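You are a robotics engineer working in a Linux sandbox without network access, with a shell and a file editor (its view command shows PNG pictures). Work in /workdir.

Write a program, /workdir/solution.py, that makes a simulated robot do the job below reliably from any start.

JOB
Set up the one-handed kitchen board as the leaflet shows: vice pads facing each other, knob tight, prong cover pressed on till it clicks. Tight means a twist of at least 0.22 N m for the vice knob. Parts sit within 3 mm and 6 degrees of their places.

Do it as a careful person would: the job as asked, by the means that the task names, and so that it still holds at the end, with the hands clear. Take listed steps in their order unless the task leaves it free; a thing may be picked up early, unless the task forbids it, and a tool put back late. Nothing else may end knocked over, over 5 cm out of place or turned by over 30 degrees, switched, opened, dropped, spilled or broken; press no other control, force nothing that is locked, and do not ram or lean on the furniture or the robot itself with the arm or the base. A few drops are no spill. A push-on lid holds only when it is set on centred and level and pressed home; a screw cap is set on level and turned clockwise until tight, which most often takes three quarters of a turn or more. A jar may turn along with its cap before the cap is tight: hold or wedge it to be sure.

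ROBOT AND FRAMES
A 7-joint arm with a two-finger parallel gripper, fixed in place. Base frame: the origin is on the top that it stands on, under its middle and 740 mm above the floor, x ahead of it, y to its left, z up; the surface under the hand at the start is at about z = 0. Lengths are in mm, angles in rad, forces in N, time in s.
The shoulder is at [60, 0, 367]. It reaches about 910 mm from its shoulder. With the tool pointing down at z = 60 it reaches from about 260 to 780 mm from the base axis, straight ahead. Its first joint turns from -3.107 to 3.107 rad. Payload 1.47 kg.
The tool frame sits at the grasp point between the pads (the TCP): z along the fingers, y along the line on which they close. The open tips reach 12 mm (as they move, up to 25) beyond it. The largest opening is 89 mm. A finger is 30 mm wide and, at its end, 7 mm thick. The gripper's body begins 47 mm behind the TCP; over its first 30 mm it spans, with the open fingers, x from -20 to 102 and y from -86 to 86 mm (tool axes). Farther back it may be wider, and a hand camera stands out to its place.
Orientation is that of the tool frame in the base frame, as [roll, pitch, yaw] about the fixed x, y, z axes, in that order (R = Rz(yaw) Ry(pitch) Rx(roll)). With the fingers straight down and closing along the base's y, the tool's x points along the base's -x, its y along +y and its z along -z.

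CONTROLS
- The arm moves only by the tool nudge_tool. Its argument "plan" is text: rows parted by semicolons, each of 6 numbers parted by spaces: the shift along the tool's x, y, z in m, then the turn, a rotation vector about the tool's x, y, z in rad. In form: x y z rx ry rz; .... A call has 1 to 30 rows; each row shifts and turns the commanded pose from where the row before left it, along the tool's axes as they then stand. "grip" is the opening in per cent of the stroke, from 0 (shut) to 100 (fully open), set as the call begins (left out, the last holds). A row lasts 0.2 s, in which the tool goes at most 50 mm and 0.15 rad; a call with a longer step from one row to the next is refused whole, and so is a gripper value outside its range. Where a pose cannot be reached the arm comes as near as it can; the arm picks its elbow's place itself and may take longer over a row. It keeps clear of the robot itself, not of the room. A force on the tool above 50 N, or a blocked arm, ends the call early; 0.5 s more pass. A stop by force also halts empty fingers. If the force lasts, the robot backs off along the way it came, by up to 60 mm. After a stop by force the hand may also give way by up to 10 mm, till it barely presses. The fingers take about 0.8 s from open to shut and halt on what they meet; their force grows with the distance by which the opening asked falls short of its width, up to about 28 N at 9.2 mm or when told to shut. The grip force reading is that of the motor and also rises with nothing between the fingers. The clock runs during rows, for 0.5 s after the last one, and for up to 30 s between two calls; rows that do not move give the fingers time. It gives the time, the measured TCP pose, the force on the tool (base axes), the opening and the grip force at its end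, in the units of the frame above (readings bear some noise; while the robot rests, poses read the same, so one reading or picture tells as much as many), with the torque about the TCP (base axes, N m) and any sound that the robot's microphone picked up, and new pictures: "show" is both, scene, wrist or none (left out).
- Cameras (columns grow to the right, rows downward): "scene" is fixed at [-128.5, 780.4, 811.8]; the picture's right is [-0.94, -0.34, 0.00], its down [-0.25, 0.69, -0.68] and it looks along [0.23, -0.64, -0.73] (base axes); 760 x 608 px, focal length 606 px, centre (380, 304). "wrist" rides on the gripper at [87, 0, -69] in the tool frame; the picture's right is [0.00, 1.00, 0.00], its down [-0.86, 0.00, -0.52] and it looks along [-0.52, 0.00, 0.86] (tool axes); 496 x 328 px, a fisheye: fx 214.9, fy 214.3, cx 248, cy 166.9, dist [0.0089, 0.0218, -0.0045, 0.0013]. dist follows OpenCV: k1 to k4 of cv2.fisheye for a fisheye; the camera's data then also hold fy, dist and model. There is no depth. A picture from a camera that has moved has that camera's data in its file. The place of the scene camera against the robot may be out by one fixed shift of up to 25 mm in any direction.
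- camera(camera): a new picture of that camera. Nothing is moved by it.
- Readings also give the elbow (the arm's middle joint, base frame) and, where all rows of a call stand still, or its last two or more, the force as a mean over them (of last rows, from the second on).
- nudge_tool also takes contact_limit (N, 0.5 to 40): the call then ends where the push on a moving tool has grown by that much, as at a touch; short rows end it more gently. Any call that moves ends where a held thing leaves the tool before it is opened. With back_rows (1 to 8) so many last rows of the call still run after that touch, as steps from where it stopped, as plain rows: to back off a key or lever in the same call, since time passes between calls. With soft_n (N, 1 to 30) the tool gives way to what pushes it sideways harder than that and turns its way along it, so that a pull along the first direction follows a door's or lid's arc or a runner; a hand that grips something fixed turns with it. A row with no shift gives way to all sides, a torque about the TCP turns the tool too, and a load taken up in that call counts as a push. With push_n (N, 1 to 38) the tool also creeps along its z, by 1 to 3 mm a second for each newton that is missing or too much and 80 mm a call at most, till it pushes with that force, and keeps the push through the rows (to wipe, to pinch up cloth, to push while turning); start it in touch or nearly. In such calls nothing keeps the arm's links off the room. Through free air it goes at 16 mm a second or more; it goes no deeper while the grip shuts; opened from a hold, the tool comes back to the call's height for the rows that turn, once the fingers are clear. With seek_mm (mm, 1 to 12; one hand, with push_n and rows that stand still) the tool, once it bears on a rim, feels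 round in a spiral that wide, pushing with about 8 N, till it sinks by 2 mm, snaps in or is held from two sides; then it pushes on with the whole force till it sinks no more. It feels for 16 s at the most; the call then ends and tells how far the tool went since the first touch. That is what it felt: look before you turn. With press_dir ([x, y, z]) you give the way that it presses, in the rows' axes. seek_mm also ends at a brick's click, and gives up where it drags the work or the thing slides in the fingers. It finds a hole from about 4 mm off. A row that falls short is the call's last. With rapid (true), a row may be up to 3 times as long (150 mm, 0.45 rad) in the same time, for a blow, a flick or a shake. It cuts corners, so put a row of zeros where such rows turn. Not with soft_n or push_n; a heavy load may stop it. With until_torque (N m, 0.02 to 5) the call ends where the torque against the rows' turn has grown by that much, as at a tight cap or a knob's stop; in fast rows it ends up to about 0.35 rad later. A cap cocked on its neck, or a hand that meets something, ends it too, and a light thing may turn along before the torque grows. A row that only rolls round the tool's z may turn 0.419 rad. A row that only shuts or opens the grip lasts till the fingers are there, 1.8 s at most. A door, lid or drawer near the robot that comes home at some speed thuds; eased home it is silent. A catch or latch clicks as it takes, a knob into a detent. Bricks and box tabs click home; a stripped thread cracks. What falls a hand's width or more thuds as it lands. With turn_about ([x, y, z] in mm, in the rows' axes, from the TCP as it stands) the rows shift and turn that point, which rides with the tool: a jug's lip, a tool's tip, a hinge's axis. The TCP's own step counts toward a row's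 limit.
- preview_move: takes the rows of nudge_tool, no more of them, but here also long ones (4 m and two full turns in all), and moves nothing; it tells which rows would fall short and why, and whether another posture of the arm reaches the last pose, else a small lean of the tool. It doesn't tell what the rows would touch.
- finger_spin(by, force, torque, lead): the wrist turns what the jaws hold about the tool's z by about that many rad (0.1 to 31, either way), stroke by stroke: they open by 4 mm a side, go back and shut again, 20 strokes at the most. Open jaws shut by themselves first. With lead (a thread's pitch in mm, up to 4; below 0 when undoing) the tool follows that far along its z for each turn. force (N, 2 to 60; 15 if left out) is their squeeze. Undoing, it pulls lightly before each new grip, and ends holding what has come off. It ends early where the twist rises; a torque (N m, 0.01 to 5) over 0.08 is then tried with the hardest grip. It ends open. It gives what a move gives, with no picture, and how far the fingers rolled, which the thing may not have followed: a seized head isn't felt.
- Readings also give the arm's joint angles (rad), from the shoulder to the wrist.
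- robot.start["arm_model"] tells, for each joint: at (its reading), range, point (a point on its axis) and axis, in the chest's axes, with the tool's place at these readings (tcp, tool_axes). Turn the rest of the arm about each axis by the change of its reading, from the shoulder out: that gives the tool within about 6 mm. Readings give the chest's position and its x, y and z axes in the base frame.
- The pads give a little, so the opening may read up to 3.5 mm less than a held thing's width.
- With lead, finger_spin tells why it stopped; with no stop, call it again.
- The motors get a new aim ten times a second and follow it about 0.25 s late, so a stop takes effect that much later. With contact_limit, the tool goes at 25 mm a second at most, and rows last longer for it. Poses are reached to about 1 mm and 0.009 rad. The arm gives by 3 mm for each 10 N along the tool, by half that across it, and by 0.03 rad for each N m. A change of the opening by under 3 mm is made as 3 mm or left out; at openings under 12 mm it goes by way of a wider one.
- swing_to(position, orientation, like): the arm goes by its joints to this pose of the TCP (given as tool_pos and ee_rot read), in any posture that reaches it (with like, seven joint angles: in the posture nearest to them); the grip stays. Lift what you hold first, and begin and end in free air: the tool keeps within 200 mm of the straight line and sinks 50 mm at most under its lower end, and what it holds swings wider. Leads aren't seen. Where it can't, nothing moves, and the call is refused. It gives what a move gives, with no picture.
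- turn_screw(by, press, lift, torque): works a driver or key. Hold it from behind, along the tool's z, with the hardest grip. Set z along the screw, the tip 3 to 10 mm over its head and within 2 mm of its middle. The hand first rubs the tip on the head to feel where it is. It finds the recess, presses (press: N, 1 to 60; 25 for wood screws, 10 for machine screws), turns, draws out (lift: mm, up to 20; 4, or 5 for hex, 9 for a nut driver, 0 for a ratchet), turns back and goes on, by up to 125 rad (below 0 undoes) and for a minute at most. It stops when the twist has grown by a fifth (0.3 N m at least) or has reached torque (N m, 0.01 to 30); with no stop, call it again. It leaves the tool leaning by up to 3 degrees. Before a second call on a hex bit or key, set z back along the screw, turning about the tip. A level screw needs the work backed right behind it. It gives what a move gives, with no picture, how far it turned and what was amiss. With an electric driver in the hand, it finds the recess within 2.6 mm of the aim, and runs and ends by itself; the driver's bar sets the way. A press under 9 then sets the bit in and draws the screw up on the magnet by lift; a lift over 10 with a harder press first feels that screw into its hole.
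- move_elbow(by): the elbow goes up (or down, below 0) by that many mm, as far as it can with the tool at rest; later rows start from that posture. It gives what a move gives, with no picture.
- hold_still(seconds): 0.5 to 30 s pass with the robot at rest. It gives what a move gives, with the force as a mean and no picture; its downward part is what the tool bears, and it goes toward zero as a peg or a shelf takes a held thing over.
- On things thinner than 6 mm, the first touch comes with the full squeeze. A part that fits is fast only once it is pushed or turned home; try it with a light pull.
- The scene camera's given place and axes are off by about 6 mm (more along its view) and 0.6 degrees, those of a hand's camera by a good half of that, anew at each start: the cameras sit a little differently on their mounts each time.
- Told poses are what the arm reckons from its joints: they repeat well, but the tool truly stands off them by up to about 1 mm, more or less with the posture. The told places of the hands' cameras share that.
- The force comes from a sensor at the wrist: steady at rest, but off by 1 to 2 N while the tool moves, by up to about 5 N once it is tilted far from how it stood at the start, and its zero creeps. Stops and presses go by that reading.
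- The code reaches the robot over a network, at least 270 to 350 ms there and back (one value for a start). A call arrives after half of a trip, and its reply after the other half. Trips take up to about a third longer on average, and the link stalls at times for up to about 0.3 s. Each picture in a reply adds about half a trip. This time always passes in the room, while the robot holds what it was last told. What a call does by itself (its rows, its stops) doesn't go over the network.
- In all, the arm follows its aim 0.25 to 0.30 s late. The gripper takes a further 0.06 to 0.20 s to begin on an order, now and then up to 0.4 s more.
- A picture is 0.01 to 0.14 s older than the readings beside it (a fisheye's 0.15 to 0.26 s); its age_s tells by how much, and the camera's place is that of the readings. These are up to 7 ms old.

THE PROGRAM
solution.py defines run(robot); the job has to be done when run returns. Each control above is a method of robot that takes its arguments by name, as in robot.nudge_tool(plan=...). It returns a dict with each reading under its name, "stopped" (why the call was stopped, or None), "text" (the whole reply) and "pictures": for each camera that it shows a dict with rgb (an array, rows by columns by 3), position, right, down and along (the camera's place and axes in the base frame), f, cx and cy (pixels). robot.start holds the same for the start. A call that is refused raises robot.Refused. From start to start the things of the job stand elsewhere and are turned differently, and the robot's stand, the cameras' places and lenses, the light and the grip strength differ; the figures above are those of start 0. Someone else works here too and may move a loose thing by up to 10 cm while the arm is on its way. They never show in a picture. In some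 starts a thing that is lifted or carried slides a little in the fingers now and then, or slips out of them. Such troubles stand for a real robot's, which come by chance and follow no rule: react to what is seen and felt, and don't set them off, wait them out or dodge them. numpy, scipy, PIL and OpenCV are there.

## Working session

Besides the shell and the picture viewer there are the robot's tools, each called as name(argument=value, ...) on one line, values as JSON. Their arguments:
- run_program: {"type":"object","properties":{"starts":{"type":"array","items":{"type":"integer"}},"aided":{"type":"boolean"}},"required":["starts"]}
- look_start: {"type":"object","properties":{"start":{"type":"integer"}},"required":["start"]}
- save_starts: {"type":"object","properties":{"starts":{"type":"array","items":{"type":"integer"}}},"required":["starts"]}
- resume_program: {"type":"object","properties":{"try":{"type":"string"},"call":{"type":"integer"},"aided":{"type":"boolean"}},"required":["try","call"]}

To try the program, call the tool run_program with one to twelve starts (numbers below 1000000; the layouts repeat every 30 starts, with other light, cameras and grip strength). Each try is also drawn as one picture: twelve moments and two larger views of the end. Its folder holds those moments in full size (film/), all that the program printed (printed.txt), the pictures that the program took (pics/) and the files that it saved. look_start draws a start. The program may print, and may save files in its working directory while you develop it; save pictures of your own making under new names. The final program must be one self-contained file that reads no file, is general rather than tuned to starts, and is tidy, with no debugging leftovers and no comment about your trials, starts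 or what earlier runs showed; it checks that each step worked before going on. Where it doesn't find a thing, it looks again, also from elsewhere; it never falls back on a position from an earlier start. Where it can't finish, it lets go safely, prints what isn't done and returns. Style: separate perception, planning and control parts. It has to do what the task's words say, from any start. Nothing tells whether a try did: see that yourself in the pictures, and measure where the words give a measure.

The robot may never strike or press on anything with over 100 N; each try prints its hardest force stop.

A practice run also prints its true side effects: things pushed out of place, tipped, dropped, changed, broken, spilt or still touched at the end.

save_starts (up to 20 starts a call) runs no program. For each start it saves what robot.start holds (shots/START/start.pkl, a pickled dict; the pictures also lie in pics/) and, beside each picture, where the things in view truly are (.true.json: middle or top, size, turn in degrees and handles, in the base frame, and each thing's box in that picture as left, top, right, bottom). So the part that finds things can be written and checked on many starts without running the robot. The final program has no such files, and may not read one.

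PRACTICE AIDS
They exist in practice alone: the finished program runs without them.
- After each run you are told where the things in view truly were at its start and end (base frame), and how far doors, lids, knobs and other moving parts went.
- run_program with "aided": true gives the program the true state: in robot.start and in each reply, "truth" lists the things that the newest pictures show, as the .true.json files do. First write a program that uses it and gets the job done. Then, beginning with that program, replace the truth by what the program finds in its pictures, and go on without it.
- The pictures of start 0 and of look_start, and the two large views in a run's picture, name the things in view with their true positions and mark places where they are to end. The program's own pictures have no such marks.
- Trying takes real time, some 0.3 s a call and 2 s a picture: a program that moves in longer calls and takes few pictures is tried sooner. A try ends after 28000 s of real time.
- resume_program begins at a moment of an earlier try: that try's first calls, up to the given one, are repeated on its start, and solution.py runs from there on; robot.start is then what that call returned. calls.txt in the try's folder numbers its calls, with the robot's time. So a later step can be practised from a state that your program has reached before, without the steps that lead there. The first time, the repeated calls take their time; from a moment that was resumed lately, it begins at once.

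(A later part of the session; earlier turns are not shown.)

```bash
cd /workdir && cat src/f_motion* src/h_arm*
```

```text
# =============================================================================
# Planning: postures and paths
# =============================================================================

# The hand travels above the layer in which things may stand, and goes into it only straight down.
LAYER = box((-2000, 2000), (-2000, 2000), (-200, 60))
HOVER = 84.0
UNKNOWN_ROOM = box((-2000, 2000), (-2000, 2000), (-200, 275))
FOREARM_BALLS = np.array([(0, 0, 0, 90), (-60, 0, 50, 75), (-77, 0, 130, 60), (-77, 0, 210, 55), (-77, 0, 280, 60)])
ELBOW_TO_POLE = 125.0
WRIST_BALLS = np.array([(0, 0, 0, 62), (-76, 0, 0, 52), (-76, 0, 60, 50)])


def arm_clearance(q, obstacles):
    """Least distance of the arm's links from the obstacles and from its own stand."""
    elbow, wrist, _ = link_frames(q)
    centres = np.concatenate([carry(elbow, FOREARM_BALLS[:, :3]), carry(wrist, WRIST_BALLS[:, :3])], -2)
    radii = np.r_[FOREARM_BALLS[:, 3], WRIST_BALLS[:, 3]]
    gaps = clearance(obstacles + STAND + [TABLE], centres, 140) - radii
    return np.minimum(gaps.min(-1), POLE.distance(centres[..., 0, :]) - ELBOW_TO_POLE)


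def posture_cost(q, obstacles):
    """Low for an upright arm that is far from its joint limits; infinite for one that cannot be used."""
    cost = np.full(q.shape[:-1], np.inf)
    slack = np.minimum(q - JOINT_LOW, JOINT_HIGH - q)
    usable = (slack.min(-1) > 0.04) & (q[..., 3] > 0.5) & (q[..., 1] < 1.6) & (q[..., 5] > -1.35) & (q[..., 5] < 2.3)
    if usable.any():
        q, slack = q[usable], slack[usable]
        elbow, wrist, _ = link_frames(q)
        gap = arm_clearance(q, obstacles)
        value = (4 * elbow[:, 2, 1] ** 2 + 0.3 * q[:, 2] ** 2 + 0.12 * np.abs(q[:, 4]) ** 3
                 + 12 * (np.maximum(0.35 - slack, 0) ** 2).sum(-1) + 6 * np.maximum(0.85 - q[:, 3], 0) ** 2
                 + (np.maximum(25 - gap, 0) / 25) ** 2)
        cost[usable] = np.where((gap > 0) & (elbow[:, 2, 3] > np.minimum(wrist[:, 2, 3], 450)), value, np.inf)
    return cost


def best_postures(tools, obstacles, near=None, pull=1.0):
    """The cheapest posture and its cost for each tool pose, drawn towards the postures near."""
    last = np.tile(np.linspace(-2.95, 2.95, 40), (len(tools), 1))
    rows = np.arange(len(tools))
    for width in (0.15, 0.03, None):
        q = solve_arm(tools, last)
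        cost = posture_cost(q, obstacles)
        if near is not None:
            cost = cost + pull * np.nan_to_num(((q - np.asarray(near)[..., None, :]) ** 2).sum(-1))
        pick = cost.argmin(1)
        if width is None:
            return q[rows, pick], cost[rows, pick]
        last = last[rows, pick % last.shape[1], None] + np.linspace(-width, width, 7)


def between(a, b, step):
    """Postures from a (left out) to b, no joint moving by more than its step."""
    n = max(1, int(np.ceil((np.abs(b - a) / step).max())))
    return a + np.outer(np.arange(1, n + 1) / n, b - a)


def plan_path(start, goal, cloud, obstacles, margin=22.0):
    """Postures that lead the hand (cloud, in the tool frame) clear of everything, or None."""
    solids = obstacles + STAND + [TABLE]

    def gaps(q):
        tools = tool_pose(q)
        hand = clearance(solids, carry(tools, cloud), margin + 1).min(-1)
        return np.minimum(hand, arm_clearance(q, obstacles) + 10), tools[:, :3, 3]

    end_gaps, ends = gaps(np.array([start, goal]))

    def clear(q):
        gap, places = gaps(q)
        away = np.linalg.norm(places[:, None] - ends, axis=-1)
        return (gap >= np.minimum(margin, (end_gaps - 3 + 0.15 * away).min(-1))).all()

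    rng = np.random.default_rng(0)
    n = 500
    vias = start + np.stack([rng.uniform(0, 0.4, n), rng.uniform(0.6, 1, n)], 1)[..., None] * (goal - start)
    bend = rng.normal(size=(n, 1, 2)) * 0.7 + rng.normal(size=(n, 2, 2)) * 0.5
    bend *= rng.uniform(0.05, 0.8, (n, 1, 1))
    bend[0] = 0
    vias[..., 1] += bend[..., 0]
    vias[..., 3] += bend[..., 1]
    vias[..., 5] -= bend.sum(-1) * np.cos(vias[..., 4])
    routes = np.concatenate([np.tile(start, (n, 1, 1)), vias, np.tile(goal, (n, 1, 1))], 1)
    routes = routes[((vias > JOINT_LOW + 0.03) & (vias < JOINT_HIGH - 0.03)).all((1, 2)) | (np.arange(n) == 0)]
    lengths = np.linalg.norm(np.diff(routes, axis=1)[..., :6], axis=-1).sum(1)
    for route in routes[np.argsort(lengths)]:
        legs = list(zip(route, route[1:]))
        if clear(route[1:3]) and all(clear(between(a, b, 0.05)) for a, b in legs):
            return [goal] if np.ptp(lengths) and np.array_equal(route, routes[0]) else list(route[1:])
    return None


def hover_pose(tool, cloud, obstacles):
    """The pose straight above a tool pose from which the hand can travel."""
    least = max(0.0, HOVER - carry(tool, cloud)[:, 2].min())
    poses = shifted(tool, np.outer(least + np.arange(9) * 10, UP))
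    gaps = clearance(obstacles + STAND, carry(poses, cloud), 14).min(-1)
    return poses[np.argmax(gaps - 0.3 * np.arange(9))]


def roll_range(q, cloud, obstacles):
    """How far the last joint can turn back and forward from a posture with the hand clear."""
    ends = []
    for sign in (-1, 1):
        rolls = sign * np.arange(0, 5.5, 0.1)
        gaps = clearance(obstacles + STAND, carry(tool_pose(q + np.outer(rolls, np.eye(7)[6])), cloud), 12).min(-1)
        free = (gaps >= min(10, gaps[0] - 1)) & (sign * (q[6] + rolls) < 2.6)
        ends.append(rolls[max(np.argmin(np.r_[free, False]) - 1, 0)])
    return ends


def route_over(start, goal, cloud, obstacles):
    """A path by way of a posture high above the table, or None."""
    for share, height in itertools.product((0.5, 0.1, 0.9), (330, 420)):
        middle = start + share * (goal - start)
        bearing = np.arctan2(*(tool_pose(middle)[:2, 3] - SHOULDER[:2])[::-1])
        tools = frame(about(UP, bearing) @ (380, 0, height) + SHOULDER * EX, about(UP, spread(PI, PI / 4)) @ POINTING_DOWN)
        q, cost = best_postures(tools, obstacles, middle, 0.1)
        first = plan_path(start, q[cost.argmin()], cloud, obstacles, 12) if np.isfinite(cost.min()) else None
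        second = plan_path(q[cost.argmin()], goal, cloud, obstacles, 12) if first else None
        if second:
            return first + second
    return None


def survey_postures(radius, height, from_left):
    """Postures on an arc round the robot, the camera looking down and inwards by turns."""
    bearings = np.radians(np.linspace(95, -125, 11))[::1 if from_left else -1]
    axes = about(UP, bearings) @ about(EY, -np.resize([0.55, 0.1], len(bearings))) @ POINTING_DOWN
    eyes = about(UP, bearings) @ (radius, 0, height) + SHOULDER * EX
    q, cost = best_postures(frame(eyes - axes @ CAMERA_IN_TOOL, axes), [UNKNOWN_ROOM])
    return q[np.isfinite(cost)]


def calibration_postures(board, cloud, obstacles):
    """Postures over the board at two heights, with the camera all round the tool's axis."""
    outward = board[:2, 3] - SHOULDER[:2]
    place = SHOULDER[:2] + unit(outward) * max(np.linalg.norm(outward), 250)
    rolls = np.arctan2(*outward[::-1]) + np.array([-2.4, -0.8, 0.8, 2.4, 2.4, 0.8, -0.8, -2.4])
    tools = frame([(*place, z) for z in np.repeat([200, 150], 4)], about(UP, rolls) @ POINTING_DOWN)
    q, cost = best_postures(tools, obstacles)
    return q[np.isfinite(cost) & (clearance(obstacles + STAND, carry(tools, cloud)).min(-1) > 20)]


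def viewpoints(target, distance, count, start, cloud, obstacles, occluders, taken=()):
    """Postures from which the camera sees a point, from sides that differ from each other and from those taken."""
    leans = np.concatenate([[np.zeros(3)]] + [lean * about(UP, spread(PI, PI / 4))[:, 0] for lean in (0.35, 0.7)])
    axes = (rot(leans)[:, None] @ about(UP, spread(PI, PI / 6)) @ POINTING_DOWN).reshape(-1, 3, 3)
    ranges = np.repeat([distance, 1.3 * distance], len(axes))
    axes = np.concatenate([axes, axes])
    sights = axes @ about(EY, -0.5)[:, 2]
    eyes = target - ranges[:, None] * sights
    tools = frame(eyes - axes @ CAMERA_IN_TOOL, axes)
    q, cost = best_postures(tools, obstacles)
    lines = target + 20 * about(UP, spread(PI, PI / 2))[:, 0] - eyes[:, None]
    hidden = first_hit(occluders + STAND, eyes[:, None], unit(lines))[0] < np.linalg.norm(lines, axis=-1) - 25
    cost += 6 * hidden.mean(1) + 3 * (ranges / distance - 1) + 3 * (1 + axes[:, 2, 2])
    usable = np.isfinite(cost)
    gaps = clearance(obstacles + STAND + [LAYER], carry(tools[usable], cloud), 30).min(-1)
    cost[usable] += np.where(gaps > 20, (30 - gaps) / 20, np.inf)
    chosen, taken = [], list(taken)
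    for _ in range(count if np.isfinite(cost).any() else 0):
        alike = sum(4 * np.exp(-((sights - sight) ** 2).sum(1) / 0.3) for sight in taken)
        pick = np.argmin(cost + alike + 0.03 * np.nan_to_num((q - start) ** 2).sum(1))
        chosen.append(q[pick])
        taken.append(sights[pick])
        start = q[pick]
    return chosen


# =============================================================================
# Control: the arm
# =============================================================================

class Setback(Exception):
    """A move did not go as planned; the step looks again and starts anew."""


class OutOfReach(Setback):
    """The arm cannot go down to a pose that the planner took for reachable."""


class Arm:
    """The robot's controls in terms of poses in the base frame."""

    STILL = np.zeros(6)
    STIFFNESS = 3.5
    SWING_STEP = np.array([0.9, 0.6, 0.7, 0.6, 0.8, 0.7, 1.6])

    def __init__(self, robot):
        self.robot = robot
        self.take(robot.start)

    def take(self, reply):
        self.reply = reply
        self.pose = frame(reply['tool_pos'], Rotation.from_euler('xyz', reply['ee_rot']).as_matrix())
        self.joints = np.array(reply['joint angles'], float)
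        self.force = np.array(reply.get('mean force', reply['ft_force']), float)
        self.moment = np.array(reply['moment'], float)
        self.opening = float(np.clip(reply['grip_width'], 0, FULL_OPENING))

    def said(self, *words):
        return any(word in self.reply['text'] for word in words)

    @property
    def cut_short(self):
        return bool(self.reply.get('stopped')) or self.said('stopped in', 'out of reach')

    def rows_to(self, target, step, turn=0.12):
        """Rows for a straight move from the present pose."""
        change = offset(target, self.pose)
        n = int(max(1, np.ceil(np.linalg.norm(change[:3]) / step), np.ceil(np.linalg.norm(change[3:]) / turn)))
        axes = nudged(self.pose, np.outer(np.arange(n) / n, change))[:, :3, :3]
        return list(np.hstack([change[:3] @ axes / 1000, change[3:] @ axes]) / n)

    @staticmethod
    def text(rows):
        return ';'.join(' '.join('%.6f' % value for value in row) for row in rows)

    def run(self, rows, **options):
        """Run rows; False where they were cut short."""
        for first in range(0, len(rows), 30):
            self.take(self.robot.nudge_tool(plan=self.text(rows[first:first + 30]), **options))
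            if self.cut_short:
                log('   cut:', (self.reply.get('stopped') or str([l for l in self.reply['text'].split('\n') if 'stop' in l or 'reach' in l]))[:70], self.pose[:3, 3], self.force)  #D
                return False
        return True

    def line(self, target, step=20.0, **options):
        return self.run(self.rows_to(target, step), **options)

    def settle(self, target, tolerance=0.25):
        """Take out what the arm falls short of a pose by."""
        for _ in range(4):
            miss = offset(target, self.pose)
            if np.linalg.norm(miss[:2]) < tolerance and abs(miss[2]) < 2 * tolerance and np.abs(miss[3:]).max() < 0.005:
                return
            if not self.line(target, 5):
                return

    def roll(self, angle, step=0.4, lead=0.0, **options):
        """Turn about the tool's z, advancing by lead for each turn."""
        n = int(np.ceil(abs(angle) / step))
        return self.run([np.array([0, 0, lead / (2000 * PI), 0, 0, 1]) * angle / n for _ in range(n)], **options)

    def preview(self, target):
        change = offset(target, self.pose) @ np.kron(np.eye(2), self.pose[:3, :3])
        return self.robot.preview_move(plan=self.text([change * (1e-3, 1e-3, 1e-3, 1, 1, 1)]))['text']

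    def reaches(self, target):
        """Whether a straight move gets to a pose."""
        return 'fall short' not in self.preview(target)

    def could_reach(self, target):
        """Whether any posture holds the tool at a pose."""
        text = self.preview(target)
        return 'fall short' not in text or 'another posture' in text

    def ease(self, unloaded):
        """Rise until the hand no longer presses down."""
        for _ in range(3):
            load = self.force[2] - unloaded[2]
            if load > 2.5:
                self.line(shifted(self.pose, (load - 1) / self.STIFFNESS * UP))

    def grip(self, opening):
        self.run([self.STILL], grip=float(np.clip(100 * opening / 89, 0, 100)))

    def swing(self, q, splits=2):
        """Go to a posture by the joints; False where the tool did not get there."""
        pose = tool_pose(q)
        try:
            self.take(self.robot.swing_to(position=pose[:3, 3].tolist(), like=q.tolist(),
                                          orientation=Rotation.from_matrix(pose[:3, :3]).as_euler('xyz').tolist()))
        except self.robot.Refused:
            log('refused', self.joints, q, __import__('sys').exc_info()[1])  #D
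            if splits:
                return self.swing((self.joints + q) / 2, splits - 1) and self.swing(q, splits - 1)
            if self.reaches(pose):
                self.line(pose, 5, contact_limit=15)
        return np.linalg.norm(self.pose[:3, 3] - pose[:3, 3]) < 8

    def picture(self):
        self.run([self.STILL], show='wrist')
        return self.reply['pictures']['wrist']
```

```bash
cd /workdir && cat src/g_grasps*; cat rv.py ed.py sm.sh lg.sh dev_log.py
```

```text
# =============================================================================
# Planning: grasps, and the way of a part to its place
# =============================================================================

PLAY = 9.0
DETOUR = 4.0
POCKET_PLAY = 6.5

# holds: tool poses in the part's frame, all with the same width between the pads.
Grip = namedtuple('Grip', 'width holds costs')
# One hold, with the part's pose and the arm's posture at each of its stations.
Plan = namedtuple('Plan', 'cost width hold poses postures')


def holds_around(kind, solid, axis):
    """All the ways in which the pads can close on a solid along one of its axes."""
    closing, width = np.eye(3)[axis], 2 * solid.half[axis]
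    half = solid.half * (1 - closing) * ((0.1, 1, 1) if solid.round else 1)
    face = carry(solid.pose, np.stack(np.meshgrid(*(spread(h, 1.5) for h in half)), -1).reshape(-1, 3))
    centre = kind.centre + closing * (closing @ (solid.pose[:3, 3] - kind.centre))
    holds, costs = [], []
    for sign, angle in itertools.product((1,) if kind.round else (1, -1), np.arange(24) * PI / 12):
        y, z = sign * closing, about(closing, angle) @ np.roll(closing, 1)
        axes = np.stack([np.cross(y, z), y, z], 1)
        local = (face - centre) @ axes
        for aside, depth in itertools.product((0, -7, 7, -18, 18, -32, 32), (8, 10.5, 13, 16.5, 21, 26, 32)):
            strip = local[np.abs(local[:, 0] - aside) < PAD_HALF_WIDTH - 3]
            if len(strip) < 8:
                continue
            front = strip[:, 2].min() + depth
            held = strip[strip[:, 2] < front]
            middle = held.mean(0)
            span = np.linalg.norm(held - middle, axis=1).mean()
            if span > 2:
                holds.append(frame(centre + axes @ (aside, 0, front - tip_depth(width)), axes))
                costs.append((5 + 0.12 * np.linalg.norm(middle)) / span + 4 / depth + 0.04 * abs(middle[0] - aside)
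                             + 0.02 * max(front - strip[:, 2].max(), 0))
    holds, costs = np.array(holds), np.array(costs)
    hand = hand_solids(width + 4) + hand_solids(min(width + PLAY, FULL_OPENING))
    free = clearance(hand, carry(inverse(holds), kind.cloud), 3).min(-1) > 1
    return Grip(width, holds[free], costs[free] + 0.004 * width)


@functools.cache
def grips(kind):
    return [holds_around(kind, kind.solids[index], axis) for index, axis in kind.grips]


def presses(kind):
    """Poses of the shut fingers just over a part's top."""
    leans = np.concatenate([[np.zeros(3)], 0.3 * about(UP, np.arange(4) * PI / 2)[:, 0]])
    turns = about(UP, np.zeros(1) if kind.round else spread(PI, PI / 4) + PI / 8)
    holds, costs = [], []
    for lean, turn, aside in itertools.product(leans, turns, (0,) if kind.round else (0, -18, 18)):
        axes = rot(lean) @ turn @ POINTING_DOWN
        tip = np.array([aside, 0, kind.reach(UP) + 3 + 18 * np.linalg.norm(lean)])
        holds.append(frame(tip - tip_depth(0) * axes[:, 2], axes))
        costs.append(0.03 * abs(aside) + 2 * np.linalg.norm(lean))
    return [Grip(0.0, np.array(holds), np.array(costs))]


@functools.cache
def working_cloud(width):
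    """The hand opened round a width, and its finger tips closed on it; also the corners of both."""
    closed = hand_cloud(width)
    cloud = np.concatenate([hand_cloud(min(width + PLAY, FULL_OPENING)), closed[closed[:, 2] > 0]])
    return cloud, cloud[ConvexHull(cloud).vertices]


def squared(pose, hold):
    """A part's pose in the hand once the pads have centred it and turned it square."""
    pinch = frame(carry(pose @ hold, np.array([(0, 0, 12.0)]))[0])
    return shifted(pinch, -pinch[1, 3] * EY) @ frame(axes=swing_onto(pose[:3, :3] @ hold[:3, 1], EY)) @ inverse(pinch) @ pose


def shoved(board, shift):
    """Where the board goes when its pocket is pushed along its y: it turns about a point beyond its far end."""
    pivot = frame(300 * EX)
    return board @ pivot @ frame(axes=about(UP, shift / (POCKET[0] - pivot[0, 3]))) @ inverse(pivot)


class Station:
    """Poses, each at a cost, in which a part may be taken up or let go.

    The hand keeps a margin from the floor and the obstacles, leans by no more than lean, and shuns the vetoed poses.
    """

    def __init__(self, kind, poses, costs, obstacles, floor, vetoes, lean=1.1, margin=1.4):
        self.kind, self.obstacles, self.floor, self.vetoes = kind, obstacles, floor, vetoes
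        self.lean, self.margin = lean, margin
        self.poses = (poses[:, None] @ kind.alike).reshape(-1, 4, 4)
        self.costs = np.repeat(np.broadcast_to(costs, len(poses)), len(kind.alike)).astype(float)

    def estimate(self, width, holds):
        """A lower bound on the cost of each hold (rows) at each pose (columns)."""
        tools = self.poses @ holds[:, None]
        lean = np.arccos(np.clip(-tools[..., 2, 2], -1, 1))
        room = (tools[..., 2, :3] @ working_cloud(width)[1].T).min(-1) + tools[..., 2, 3] - self.floor
        cost = self.costs + 0.9 * lean ** 2 + np.maximum(3 - room, 0) ** 2 / 3
        return np.where((lean < self.lean) & (room > self.margin), cost, np.inf)

    def rate(self, width, holds):
        """The full cost of each hold at each pose, and the postures."""
        cost = self.estimate(width, holds)
        tools, postures = self.poses @ holds[:, None], np.zeros(cost.shape + (7,))
        for veto in self.vetoes:
            cost[(np.abs(offset(tools, veto)) < (4, 4, 2, 0.1, 0.1, 0.1)).all(-1)] = np.inf
        parts = np.broadcast_to(self.poses, tools.shape)
        hand = hand_solids(min(width + PLAY, FULL_OPENING))
        for lift in (0, 20, 45):
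            left = np.isfinite(cost)
            raised = shifted(tools[left], lift * UP)
            points = carry(raised, working_cloud(width)[0])
            gap = np.minimum(clearance(self.obstacles, points, 9), clearance(STAND, points, 12) - 3).min(-1)
            own = clearance(hand, carry(inverse(raised) @ parts[left], self.kind.cloud), 2).min(-1)
            cost[left] += np.where((gap > self.margin - 0.2) & (own > self.margin - 0.6), (9 - gap) ** 2 / (50 if lift else 25), np.inf)
            left = np.isfinite(cost)
            if lift == 0 and left.any():
                postures[left], strain = best_postures(tools[left], self.obstacles)
                cost[left] += strain
        left = np.isfinite(cost)
        if left.any():
            cost[left] += best_postures(shifted(tools[left], HOVER * UP), self.obstacles, postures[left], 0.3)[1] / 2
        return cost, postures


def rate_holds(grip, rows, stations):
    """The best of some holds of a grip for all the stations, or None."""
    total, picks, every = grip.costs[rows].copy(), [], np.arange(len(rows))
    for station in stations:
        cost, postures = np.full((len(rows), len(station.poses)), np.inf), np.zeros((len(rows), len(station.poses), 7))
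        left = np.isfinite(total)
        if left.any():
            cost[left], postures[left] = station.rate(grip.width, grip.holds[rows[left]])
        best = cost.argmin(1)
        total += cost[every, best]
        picks.append((station.poses[best], postures[every, best]))
    k = total.argmin()
    if np.isfinite(total[k]):
        return Plan(total[k], grip.width, grip.holds[rows[k]], [p[k] for p, _ in picks], [q[k] for _, q in picks])
    return None


def lower_bounds(grip, stations):
    return grip.costs + sum(station.estimate(grip.width, grip.holds).min(1) for station in stations)


def choose_hold(choice, stations, limit=25.0):
    """The cheapest hold, among a choice of grips, that serves at all the stations; None if there is none."""
    best = None
    batch = max(2, 120 // max(len(station.poses) for station in stations))
    for grip in choice:
        bounds = lower_bounds(grip, stations)
        order = np.argsort(bounds)
        for first in range(0, len(order), batch):
            rows = order[first:first + batch]
            if bounds[rows[0]] + 0.4 >= limit:
                break
            plan = rate_holds(grip, rows, stations)
            if plan is not None and plan.cost < limit:
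                best, limit = plan, plan.cost
    return best


class Planner:
    """Chooses holds and stations in the world as it is known."""

    def __init__(self, world):
        self.world, self.vetoes = world, []

    def elbow_room(self, thing):
        return clearance(self.world.solids([thing]) + STAND, thing.middle * (1, 1, 0) + 45 * UP, 100)

    def where_it_lies(self, thing, lean=1.1):
        floor = self.world.support(thing.middle) if thing.lowest > 8 else 0.0
        return Station(thing.kind, thing.pose[None], 0, self.world.solids([thing]), floor, self.vetoes, lean)

    def seat_on(self, board, step, obstacles, margin=1.4):
        """A step's seat. Guards slide home by themselves, so they may be let go a little above it."""
        lifts = np.array([0, 4, 8] if step.kind in GUARDS else [0])
        poses = shifted(board @ step.seat, np.outer(lifts, UP))
        costs = (lifts > 0) * 0.5 + 0.08 * lifts
        return Station(step.kind, poses, costs, obstacles, BOARD_TOP, self.vetoes, step.lean, margin)

    def free_spots(self, thing, count=2):
        """Places on the table with much room round them and within easy reach."""
        x, y = np.meshgrid(spread(480, 25), spread(230, 25))
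        places = carry(self.world.board, np.stack([x.ravel(), y.ravel(), np.full(x.size, -BOARD_TOP)], 1)) * (1, 1, 0)
        room = clearance(self.world.solids([thing]) + STAND, places + 18 * UP, 150)
        merit = room - 0.25 * np.abs(np.linalg.norm(places[:, :2] - SHOULDER[:2], axis=1) - 450)
        merit[room < thing.kind.radius + 8] = -np.inf
        spots = []
        while len(spots) < count and np.isfinite(merit.max()):
            spots.append(places[merit.argmax()])
            merit[np.linalg.norm(places - spots[-1], axis=1) < 120] = -np.inf
        return np.array(spots).reshape(-1, 3)

    def stopovers(self, thing):
        """For each way that a part can lie, a station on the free table."""
        kind, spots, stations = thing.kind, self.free_spots(thing), []
        for up in kind.rests if len(spots) else ():
            headings = np.zeros(1) if kind.round and abs(up[2]) > 0.99 else spread(PI, PI / 4)
            poses = kind.resting(up, spots[:, None], headings).reshape(-1, 4, 4)
            wobble = 0.02 * (kind.centre @ up + kind.reach(-up))
            stations.append(Station(kind, poses, wobble, self.world.solids([thing]), 0.0, self.vetoes))
        return stations

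    def transfer(self, thing, step):
        """The next move of a part: to its seat, or else to a stopover from which the seat is easier to reach."""
        choice, here = grips(thing.kind), self.where_it_lies(thing)
        seat = self.seat_on(self.world.board, step, self.world.solids([thing], slab=False))
        best = choose_hold(choice, [here, seat])
        least = np.inf if best is None else best.cost
        if least < 2 * DETOUR:
            return best, True

        def leg(a, b):
            return min(lower_bounds(grip, [a, b]).min() for grip in choice) + DETOUR

        stops = self.stopovers(thing)
        onward = [choose_hold(choice, [stop, seat]) for stop in stops]
        to_go = [np.inf if plan is None else plan.cost for plan in onward]
        legs = np.array([[leg(a, b) for b in stops] for a in stops])
        for _ in range(2 if stops else 0):
            to_go = np.minimum(to_go, (legs + to_go).min(1))
        direct = True
        for stop, plan, rest in sorted(zip(stops, onward, to_go), key=lambda entry: leg(here, entry[0]) + entry[2]):
            if leg(here, stop) + rest >= least:
                break
            if plan is not None:
                next_pick = stop.rate(plan.width, plan.hold[None])[0].reshape(-1, len(thing.kind.alike)).min(1)
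                stop.costs += np.repeat(np.minimum(next_pick - next_pick.min(), 2 * DETOUR), len(thing.kind.alike))
            first = choose_hold(choice, [here, stop])
            if first is not None and first.cost + DETOUR + rest < least:
                best, least, direct = first, first.cost + DETOUR + rest, False
        return best, direct

    def fitting(self, step, grip):
        """How to bring a part to its seat as it is held."""
        seat = self.seat_on(self.world.board, step, self.world.solids(slab=False), margin=0.0)
        seat.lean += 0.06
        return choose_hold([grip], [seat], 40)

    def putting_away(self, thing, grip):
        """Where and how to lay down a part as it is held."""
        plans = [choose_hold([grip], [stop]) for stop in self.stopovers(thing)]
        ranked = [(plan.cost + 0.7 * rank, rank) for rank, plan in enumerate(plans) if plan is not None]
        return plans[min(ranked)[1]] if ranked else None

    def seat_cost(self, board, index):
        """How awkward a step's seat would be with the board at a pose and the earlier parts in place."""
        earlier = [solid for step in STEPS[:index] for solid in placed(step.kind.solids, board @ step.seat)]
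        obstacles = earlier + placed(BOARD_BODY[1:], board) + self.world.backdrop()
        plan = choose_hold(grips(STEPS[index].kind), [self.seat_on(board, STEPS[index], obstacles)], 12)
        return 100 if plan is None else plan.cost

    def shove(self, first):
        """How far the pocket has to go away from the robot's stand for the hand to reach the seats from a step on."""
        board, best = self.world.board, (np.inf, 0)
        cramped = [index for index in range(first, len(STEPS))
                   if clearance(STAND, (board @ STEPS[index].seat)[:3, 3] + 55 * UP) < 60]
        for shift in (0, 14, 22, 28, 34, 40, 46) if cramped else ():
            moved = shoved(board, shift)
            rim = carry(moved, np.array([(x, BOARD_WIDTH / 2, -18) for x in (-170, -85, 0)]))
            price = (shift > 0) + 0.07 * shift + 0.2 * max(0.0, -clearance(self.world.backdrop(), rim).min())
            if price + 1.5 < best[0]:
                best = min(best, (price + max(self.seat_cost(moved, index) for index in cramped), shift))
                log('shove', shift, round(price, 1), best)  #D
        return best[1]


from dv import *
import pickle
def log(*a,level=0): print(*a)
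KINDS=list(KIT)
def load(run):
    import glob
    d=glob.glob('/workdir/runs/%s*'%run)[0]
    f=open(d+'/views.pkl','rb'); V=[None]
    while True:
        try: V.append(pickle.load(f))
        except EOFError: break
    return V
def restore(s,cal=None):
    if cal is None:
        cal=Calibration(); vars(cal).update(s['cal'])
    pic=dict(s['pic']); pic['rgb']=cv2.imdecode(pic['rgb'],1)
    v=View(pic,s['tool'],s['opening'],cal)
    if s['held']: v.load=placed(KINDS[s['held'][0]].solids,v.tool@s['held'][1])
    return v
def world_of(s):
    w=World(); vars(w.calibration).update(s['cal']); w.board=s['board']; w.leaflet=s['leaflet']
    for k,p,seat in s['things']:
        t=Thing(KINDS[k],p,1,.8,1000); t.seat=seat; w.things.append(t)
    return w
def tru(s,name): return [(t['centre'],t['yaw'],t['tilt'],t['foot_top_z']) for t in s['truth'] or [] if name in t['name']]
def label(im,t):
    im=np.ascontiguousarray(im); cv2.putText(im,str(t),(4,16),0,.5,(255,255,255),1); return im
def boxc(K):
    return np.array([(K.reach(a)-K.reach(-a))/2 for a in np.eye(3)])
def held_report(V):
    last=None
    for k,s in enumerate(V):
        if s is None or not s['held']: last=None if s is None or not s['held'] else last; continue
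        K=KINDS[s['held'][0]]; v=restore(s); P=v.tool@s['held'][1]; c=carry(P,boxc(K)[None])[0]
        T=[t for t in tru(s,K.name) if np.linalg.norm(t[0]-c)<40]
        if not T: continue
        t=T[0]; loc=carry(inverse(v.tool),np.array([t[0]],float))[0]
        print('--' if last is None else '  ',k,K.name[:10],'true in tool',loc.round(1),'est',carry(s['held'][1],boxc(K)[None])[0].round(1),'tilt true %d est %.1f'%(t[2],np.degrees(np.arccos(P[2,2]))),'z',round(v.tool[2,3]))
        last=k
def pic(s,k=''): return label(cv2.imdecode(s['pic']['rgb'],1)[...,::-1],k)
def crop(s,P,h=60,z=3,k='',items=()):
    v=restore(s); return label(draw(v,items,z,(P,h*z)),k)
def sub(f,a,b,n=1):
    f='/workdir/src/'+[x for x in __import__('os').listdir('/workdir/src') if x.startswith(f+'_')][0]
    s=open(f).read(); assert a in s,(f,a); open(f,'w').write(s.replace(a,b,n))
def between(f,a,b,new):
    f='/workdir/src/'+[x for x in __import__('os').listdir('/workdir/src') if x.startswith(f+'_')][0]
    s=open(f).read(); i=s.index(a); j=s.index(b,i) if b else len(s); open(f,'w').write(s[:i]+new+s[j:])
#!/bin/bash
for d in /workdir/runs/$1_start*; do echo "=== $(basename $d)"; grep 'SETBACK\|shoved\|LOST\|refused\|BARRED\|seek\|search\|forget\|skipped\|END\|free_hand\|preview\|plan False' $d/log0.txt | cut -c1-${2:-150}; done
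#!/bin/bash
grep -v 'cut:\|pre-grasp\|gripped\|lined\|stroke\|board [01]\|admit\|in hand a[01].[0-9]* $' /workdir/runs/$1/log0.txt | cut -c1-${2:-220}


# ---- development aids
import time as _time, pickle as _pickle
np.set_printoptions(suppress=True, precision=3, linewidth=250)
_JOB = [None]
_SHOTS = []
def log(*a, level=0):
    t = _JOB[0].arm.reply['t'] if _JOB[0] else 0
    n = _JOB[0].calls[0] if _JOB[0] else 0
    print('%4d %5.0f %3d' % (n, t, len(_SHOTS)), *a, file=open('log%d.txt' % level, 'a'))
def show(pl):
    if pl is None: return 'NONE'
    return 'c%.1f w%.0f ' % (pl.cost, pl.width) + ' '.join('%s tilt%.0f' % ((P @ pl.hold)[:3, 3].round().astype(int), np.degrees(np.arccos(np.clip(-(P @ pl.hold)[2, 2], -1, 1)))) for P in pl.poses)
def watch(job):
    _JOB[0] = job; job.calls = [0]
    take = job.arm.take
    def counted(reply):
        take(reply); job.calls[0] += 1
        if 'heard' in reply['text']: log('   HEARD', reply['text'][reply['text'].index('heard'):][:80].replace('\n', ' '))
    job.arm.take = counted
    view = job.view
    def saved():
        v = view(); r = job.arm.reply; w = job.world; pic = dict(v.data); pic['rgb'] = cv2.imencode('.png', pic['rgb'])[1]
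        state = dict(pic=pic, tool=job.arm.pose, opening=job.arm.opening, joints=job.arm.joints, cal=vars(w.calibration).copy(), board=w.board, leaflet=w.leaflet, truth=r.get('truth'),
                     things=[(list(KIT).index(t.kind), t.pose, t.seat) for t in w.things], held=None if job.held is None else (list(KIT).index(job.held.kind), job.in_hand, job.width))
        _pickle.dump(state, open('views.pkl', 'ab')); _SHOTS.append(0)
        return v
    job.view = saved
    fin = job.finish
    def finish():
        fin(); log('END cpu %.0f' % _time.process_time(), job.world.board[:3, 3] if job.world.board is not None else '')
    job.finish = finish
```

```bash
cd /workdir && ./sm.sh 025 170 | head -150
```

```text
=== 025_start14
 132   276  36 SETBACK the board has moved
 166   350  41 LOST long bread guard 0.0 [208.1 219.1 126.4]
 166   350  41 SETBACK the part slipped out
 167   352  41 search [208. 219.   0.] ['long bread guard']
 182   402  46 plan False c7.0 w20 [199 194  59] tilt45 [ 83 535  75] tilt45
 230   509  53 plan False c5.5 w20 [ 102 -392   31] tilt45 [ 96 566  75] tilt45
 239   526  54 SETBACK the fingers did not close on the part
 265   595  60 plan False c5.5 w20 [  24 -348   32] tilt45 [ 96 566  75] tilt45
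 312   702  67 plan False c5.5 w20 [ 106 -393   31] tilt45 [ 96 566  75] tilt45
 354   804  74 plan False c5.5 w20 [ 106 -393   31] tilt45 [ 96 566  75] tilt45
 411   931  84 plan False c3.9 w12 [104 553  33] tilt30 [  90 -397   64] tilt60
 425   961  85 LOST long bread guard 0.0 [  91.4 -396.5  148.5]
 425   961  85 SETBACK the part slipped out
 426   964  85 search [  91. -396.    0.] ['long bread guard']
 442  1008  90 plan False c5.5 w20 [  49 -476   32] tilt45 [ 83 535  75] tilt45
 910  1988 164 plan False c5.4 w20 [ 102 -393   31] tilt45 [ 387 -271   75] tilt45
 993  2148 178 END cpu 291 [290.766  90.346  27.759]
=== 025_start15
 249   542  57 plan False c1.9 w76 [161 711  25] tilt15 [ 413 -274   25] tilt15
 592  1305 111 END cpu 118 [288.335 188.614  28.258]
=== 025_start17
 196   434  47    seek -1.2474677079955256  the tool's z of: [0.873, -5.934] the tool went since the first touch: [-0.1, -1.0, -9.8] chest position: [0.1, 0.1, 367.1] che
 606  1343 113 END cpu 117 [409.081  70.667  29.255]
=== 025_start18
 540  1176 103 END cpu 115 [ 268.664 -141.516   27.977]
=== 025_start19
 155   349  41 SETBACK something is in the way
 156   351  41 LOST prong holder 18.6 [343.6 234.5 123.1]
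 156   351  41    free_hand: the part slipped out
 157   353  41 search [344. 234.   0.] ['prong holder']
 161   359  43 search [429. 139.  18.] ['prong holder']
 165   368  45 search [430. 359.  18.] ['prong holder']
 181   400  50 search [346. 240.   0.] ['prong holder']
 196   430  55 search [346. 230.   0.] ['prong holder']
 201   439  57 search [429. 139.  18.] ['prong holder']
 205   447  59 search [430. 359.  18.] ['prong holder']
 223   483  64 search [341. 232.   0.] ['prong holder']
 229   492  66 search [429. 139.  18.] ['prong holder']
 233   501  68 search [430. 359.  18.] ['prong holder']
 251   535  73 search [343. 234.   0.] ['prong holder']
 257   545  75 search [429. 139.  18.] ['prong holder']
 261   552  77 search [430. 359.  18.] ['prong holder']
 278   583  82 SETBACK the prong holder was not found
 279   587  82 search [341. 232.   0.] ['prong holder']
 285   596  84 search [429. 139.  18.] ['prong holder']
 289   605  86 search [430. 359.  18.] ['prong holder']
 305   636  91 search [348. 238.   0.] ['prong holder']
 311   646  93 search [429. 139.  18.] ['prong holder']
 315   654  95 search [430. 359.  18.] ['prong holder']
 331   686 100 search [348. 238.   0.] ['prong holder']
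 337   695 102 search [429. 139.  18.] ['prong holder']
 341   703 104 search [430. 359.  18.] ['prong holder']
 357   734 109 search [343. 233.   0.] ['prong holder']
 362   742 111 search [429. 139.  18.] ['prong holder']
 366   750 113 search [430. 359.  18.] ['prong holder']
 382   781 118 search [346. 239.   0.] ['prong holder']
 396   807 123 SETBACK the prong holder was not found
 397   810 123 search [346. 230.   0.] ['prong holder']
 402   819 125 search [429. 139.  18.] ['prong holder']
 406   828 127 search [430. 359.  18.] ['prong holder']
 422   861 132 search [343. 233.   0.] ['prong holder']
 427   869 134 search [429. 139.  18.] ['prong holder']
 431   877 136 search [430. 359.  18.] ['prong holder']
 447   908 141 search [346. 240.   0.] ['prong holder']
 453   917 143 search [429. 139.  18.] ['prong holder']
 457   924 145 search [430. 359.  18.] ['prong holder']
 473   956 150 search [346. 239.   0.] ['prong holder']
 488   986 155 search [346. 230.   0.] ['prong holder']
 493   994 157 search [429. 139.  18.] ['prong holder']
 497  1002 159 search [430. 359.  18.] ['prong holder']
 513  1032 164 SETBACK the prong holder was not found
 514  1035 164 search [342. 234.   0.] ['prong holder']
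 520  1045 166 search [429. 139.  18.] ['prong holder']
 524  1053 168 search [430. 359.  18.] ['prong holder']
 540  1085 173 search [348. 238.   0.] ['prong holder']
 546  1094 175 search [429. 139.  18.] ['prong holder']
 550  1102 177 search [430. 359.  18.] ['prong holder']
 566  1136 182 search [346. 240.   0.] ['prong holder']
 572  1146 184 search [429. 139.  18.] ['prong holder']
 576  1154 186 search [430. 359.  18.] ['prong holder']
 592  1187 191 search [346. 239.   0.] ['prong holder']
 607  1216 196 search [346. 230.   0.] ['prong holder']
 612  1225 198 search [429. 139.  18.] ['prong holder']
 616  1234 200 search [430. 359.  18.] ['prong holder']
 633  1265 205 SETBACK the prong holder was not found
 634  1269 205 search [343. 233.   0.] ['prong holder']
 640  1278 207 search [429. 139.  18.] ['prong holder']
 644  1286 209 search [430. 359.  18.] ['prong holder']
 660  1318 214 search [348. 237.   0.] ['prong holder']
 666  1328 216 search [429. 139.  18.] ['prong holder']
 670  1336 218 search [430. 359.  18.] ['prong holder']
 686  1368 223 search [343. 233.   0.] ['prong holder']
 691  1376 225 search [429. 139.  18.] ['prong holder']
 695  1384 227 search [430. 359.  18.] ['prong holder']
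 711  1417 232 search [346. 240.   0.] ['prong holder']
 717  1427 234 search [429. 139.  18.] ['prong holder']
 721  1434 236 search [430. 359.  18.] ['prong holder']
 738  1468 241 search [344. 233.   0.] ['prong holder']
 743  1476 243 search [429. 139.  18.] ['prong holder']
 747  1483 245 search [430. 359.  18.] ['prong holder']
 764  1512 250 SETBACK the prong holder was not found
 765  1517 250 search [343. 233.   0.] ['prong holder']
 770  1525 252 search [429. 139.  18.] ['prong holder']
 774  1533 254 search [430. 359.  18.] ['prong holder']
 790  1566 259 search [346. 240.   0.] ['prong holder']
 796  1576 261 search [429. 139.  18.] ['prong holder']
 800  1584 263 search [430. 359.  18.] ['prong holder']
 816  1614 268 search [347. 240.   0.] ['prong holder']
 822  1624 270 search [429. 139.  18.] ['prong holder']
 826  1632 272 search [430. 359.  18.] ['prong holder']
 842  1664 277 search [347. 239.   0.] ['prong holder']
 857  1694 282 search [346. 230.   0.] ['prong holder']
 862  1702 284 search [429. 139.  18.] ['prong holder']
 866  1712 286 search [430. 359.  18.] ['prong holder']
 881  1738 291 SETBACK the prong holder was not found
 882  1742 291 search [348. 238.   0.] ['prong holder']
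 888  1752 293 search [429. 139.  18.] ['prong holder']
 892  1759 295 search [430. 359.  18.] ['prong holder']
 921  1816 301 SETBACK the fingers did not close on the part
1015  2010 320 plan False c1.6 w76 [137 657  23] tilt0 [ 289 -329   22] tilt0
1371  2780 376 END cpu 314 [289.368 139.015  28.243]
=== 025_start20
  60   147  22 plan False c5.2 w20 [368 395  30] tilt45 [ 336 -389   38] tilt45
 158   347  37 SETBACK the part sits badly in the fingers
 164   357  38    free_hand: the part sits badly in the fingers
 166   359  39    free_hand: the part sits badly in the fingers
 308   652  66 plan False c1.6 w76 [298 555  22] tilt0 [ 71 532  22] tilt0
 655  1360 120 END cpu 137 [289.934  90.338  28.008]
=== 025_start21
  98   234  30 plan False c4.6 w20 [224 390  31] tilt15 [ 352 -273   31] tilt15
 102   248  31 SETBACK something is in the way
 113   277  34 plan False c8.9 w20 [234 389  32] tilt30 [ 386 -290   38] tilt60
 151   356  39 forget jar peg [ 334. -140.   31.] q0.07 a-0.83 p2000
 162   398  42 plan False c5.5 w20 [ 337 -186   32] tilt45 [ 84 437  75] tilt45
 180   437  44 SETBACK the part sits badly in the fingers
 205   495  48 plan False c5.4 w20 [ 80 475  31] tilt45 [ 84 437  75] tilt45
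 221   526  50 SETBACK the part sits badly in the fingers
 227   536  51    free_hand: the part sits badly in the fingers
 229   539  52    free_hand: the part sits badly in the fingers
 253   612  58 plan False c5.4 w20 [ 385 -269   32] tilt45 [ 374 -301   75] tilt45
 475  1068  97 LOST sliding vice jaw 0.0 [ 516.9 -226.1  111.3]
 475  1068  97 SETBACK the part slipped out
 476  1070  97 search [ 517. -226.    0.] ['sliding vice jaw']
 648  1454 118 plan False c2.0 w22 [ 335 -106   31] tilt15 [ 434 -250   31] tilt15
 824  1798 152 END cpu 207 [289.295 188.586  28.427]
=== 025_start22
 101   251  30 plan False c5.9 w20 [145 377  31] tilt45 [ 96 541  75] tilt45
 115   281  32 SETBACK the part sits badly in the fingers
 140   356  36 plan False c5.5 w20 [  80 -392   31] tilt45 [ 96 541  75] tilt45
```

```bash
cd /workdir && ./lg.sh 025_start14 200 | sed -n 1,140p | grep -v 'shove\|^ *[0-9]* *[0-9]* *[0-9]* *board' | sed -n 18,110p
```

```text
 230   509  53 plan False c5.5 w20 [ 102 -392   31] tilt45 [ 96 566  75] tilt45
 239   526  54 SETBACK the fingers did not close on the part
 265   595  60 plan False c5.5 w20 [  24 -348   32] tilt45 [ 96 566  75] tilt45
 282   632  62    in hand a0.88 [-0.554 -0.034  6.169 -0.     0.027 -0.   ]
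 288   644  63    in hand a0.68 [-0.51   0.112 -1.82   0.    -0.023  0.001]
 296   660  64    touch [0.09  0.005 0.109 0.001 0.    0.001] [ 0.  -0.2  0.9] False
 312   702  67 plan False c5.5 w20 [ 106 -393   31] tilt45 [ 96 566  75] tilt45
 325   731  69    in hand a0.86 [-0.72   0.019  3.887  0.001  0.019  0.   ]
 330   744  70    in hand a0.67 [-0.37   0.003  1.736  0.     0.021 -0.   ]
 338   759  71    touch [ 0.002 -0.579  0.449  0.002  0.003 -0.004] [-0.4 -0.2  1.2] False
 354   804  74 plan False c5.5 w20 [ 106 -393   31] tilt45 [ 96 566  75] tilt45
 372   839  76    in hand a0.83 [-0.402  0.006  3.263  0.     0.008  0.   ]
 377   851  77    in hand a0.73 [-0.981  0.056  0.986  0.     0.022  0.   ]
 389   878  78    touch [ 0.684 -0.042  0.853  0.     0.002 -0.008] [ 0.2 -0.4  1.1] False
 411   931  84 plan False c3.9 w12 [104 553  33] tilt30 [  90 -397   64] tilt60
 425   961  85    HEARD heard: thud stopped: the held thing left the tool; the commanded pose is now the
 425   961  85 LOST long bread guard 0.0 [  91.4 -396.5  148.5]
 425   961  85 SETBACK the part slipped out
 426   964  85 search [  91. -396.    0.] ['long bread guard']
 442  1008  90 plan False c5.5 w20 [  49 -476   32] tilt45 [ 83 535  75] tilt45
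 464  1050  92    in hand a0.82 [-0.75  -0.027  2.143 -0.     0.013 -0.   ]
 478  1080  93    touch [-0.166  0.182  0.088  0.    -0.     0.003] [0.2 0.  0.2] False
 480  1084  93 ==== step prong holder
 495  1116  96 plan True c2.7 w40 [407 494  40] tilt0 [346 186  55] tilt0
 517  1159  99    touch [-0.139  0.481  0.342  0.    -0.001  0.002] [-0.2 -0.1  0.5] False
 522  1167 101 inspect prong holder q0.92 a0.44 [ 0.311 -0.656 -0.328  0.002  0.001 -0.   ]
 522  1167 101 ==== step prong cover
 535  1193 104 plan True c2.1 w48 [342 605  28] tilt0 [346 186  56] tilt0
 558  1243 107    HEARD heard: snap stopped in row 21: the force on the tool changed by as much as was a
 558  1243 107    touch [ 0.486  0.08  -0.888 -0.001  0.001 -0.005] [-0.1 -0.1 -0.1] True
 564  1254 109 inspect prong cover q1.00 a0.71 [ 0.456 -0.213 -0.138  0.006 -0.001 -0.   ]
 564  1254 109 ==== step fixed vice jaw
 574  1277 112 plan True c4.2 w76 [ 20 312  26] tilt30 [352 -75  55] tilt60
 604  1331 115    touch [-0.232 -0.024  0.657  0.001  0.    -0.003] [-0.1 -0.1  1.3] False
 611  1341 117 inspect fixed vice jaw q0.93 a0.67 [-0.497 -0.221  0.071 -0.018  0.002 -0.004]
 611  1341 117 ==== step sliding vice jaw
 621  1368 120 plan True c1.7 w34 [ 310 -176   28] tilt0 [351  34  55] tilt0
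 646  1416 123    touch [ 0.406  0.049  0.284  0.     0.001 -0.002] [0.8 0.2 1.3] False
 651  1424 125 inspect sliding vice jaw q0.91 a0.64 [-0.462  0.539 -0.184  0.004  0.007 -0.001]
 651  1424 125 ==== step vice knob
 663  1448 128 plan True c2.0 w35 [ 480 -261   38] tilt0 [351  70  78] tilt0
 685  1490 131    touch [ 0.117 -0.013  7.715 -0.002  0.003 -0.   ] [-0.3  0.2  0.2] False
 685  1490 131    rolls -5.2 0.0 [ 0.211  0.101  0.023  2.848 -0.024  0.192  2.613] [-0.05 -0.06  0.  ]
 762  1682 133 inspect vice knob q0.75 a0.62 [-0.018  0.16  -0.564  0.011  0.004 -0.   ]
 762  1682 133 ==== step jar peg
 774  1708 136 plan True c1.9 w22 [  50 -246   47] tilt30 [205  44  61] tilt30
 803  1761 139    touch [-0.326  0.451  1.667 -0.003  0.001  0.004] [ 0.2 -0.3  1.4] False
 809  1772 141 inspect jar peg q0.97 a0.72 [-0.289 -0.714  0.201 -0.018 -0.006  0.   ]
 809  1772 141 ==== step jar peg
 819  1794 144 plan True c1.6 w22 [ 436 -135   47] tilt15 [286  47  61] tilt15
 842  1840 147    touch [ 0.307  0.318 -0.577 -0.003 -0.003 -0.002] [0.2 0.6 0.9] False
 848  1850 149 inspect jar peg q0.93 a0.58 [ 0.236 -0.33   0.146 -0.001 -0.003 -0.   ]
 848  1850 149 ==== step jar peg
 858  1876 152 plan True c1.9 w22 [ 293 -307   47] tilt15 [248 -27  61] tilt15
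 882  1920 155    touch [-0.033 -0.18   0.722 -0.    -0.     0.003] [-0.6  0.   2.2] False
 888  1930 157 inspect jar peg q0.98 a0.69 [ 0.265  0.032  0.18  -0.002 -0.004  0.   ]
 888  1930 157 ==== check
 898  1946 161 inspect short bread guard q0.97 a0.78 [-0.153  0.234  0.168 -0.012 -0.005  0.002]
 898  1946 161 inspect prong cover q1.00 a0.73 [ 0.211 -0.098 -0.095  0.001 -0.002  0.   ]
 898  1946 161 inspect fixed vice jaw q0.96 a0.66 [-0.018 -0.071 -0.101 -0.007  0.001 -0.001]
 898  1946 161 inspect vice knob q0.74 a0.60 [-0.166  0.106 -0.382  0.024 -0.008 -0.   ]
 898  1946 161 inspect jar peg q0.93 a0.77 [-0.052 -1.16   0.292 -0.017 -0.005  0.   ]
 898  1946 161 inspect jar peg q0.86 a0.61 [ 0.284 -0.721 -0.235 -0.006  0.005  0.   ]
 898  1946 161 inspect jar peg q0.91 a0.64 [ 0.802 -0.025  0.249 -0.011 -0.004  0.   ]
 898  1946 161 ==== step long bread guard
 910  1988 164 plan False c5.4 w20 [ 102 -393   31] tilt45 [ 387 -271   75] tilt45
 934  2034 166    touch [-0.44  -0.552  0.928 -0.006 -0.008 -0.001] [-0.3  0.   1.1] False
 949  2064 169 plan True c3.3 w12 [ 401 -293   95] tilt45 [197 210  61] tilt45
 976  2116 172    touch [ 0.219  0.267  0.682  0.002 -0.    -0.001] [ 0.1 -0.2  1.1] False
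 981  2124 174 inspect long bread guard q0.96 a0.86 [ 0.11  -0.108  0.433  0.004  0.001  0.001]
 981  2124 174 ==== check
 992  2143 178 inspect short bread guard q0.67 a0.70 [ 0.079  0.094  0.925 -0.052  0.005 -0.005]
 992  2143 178 inspect prong cover q1.00 a0.67 [ 0.238 -0.01  -0.052  0.003 -0.003 -0.   ]
 992  2143 178 inspect fixed vice jaw q0.84 a0.53 [-0.26  -0.33   0.334 -0.003 -0.    -0.005]
 992  2143 178 inspect vice knob q0.73 a0.58 [-0.072  0.158 -0.334  0.006 -0.007 -0.   ]
 992  2143 178 inspect jar peg q0.91 a0.70 [-0.292 -0.664  0.316 -0.004 -0.012 -0.   ]
 992  2143 178 inspect jar peg q0.88 a0.59 [ 0.393 -0.563  0.22  -0.005 -0.014  0.   ]
 992  2143 178 inspect jar peg q0.95 a0.66 [ 0.787 -0.137  0.655 -0.005 -0.005  0.   ]
 992  2143 178 inspect long bread guard q0.91 a0.71 [-0.206 -0.55   0.675  0.022 -0.     0.004]
 993  2148 178 END cpu 291 [290.766  90.346  27.759]
```

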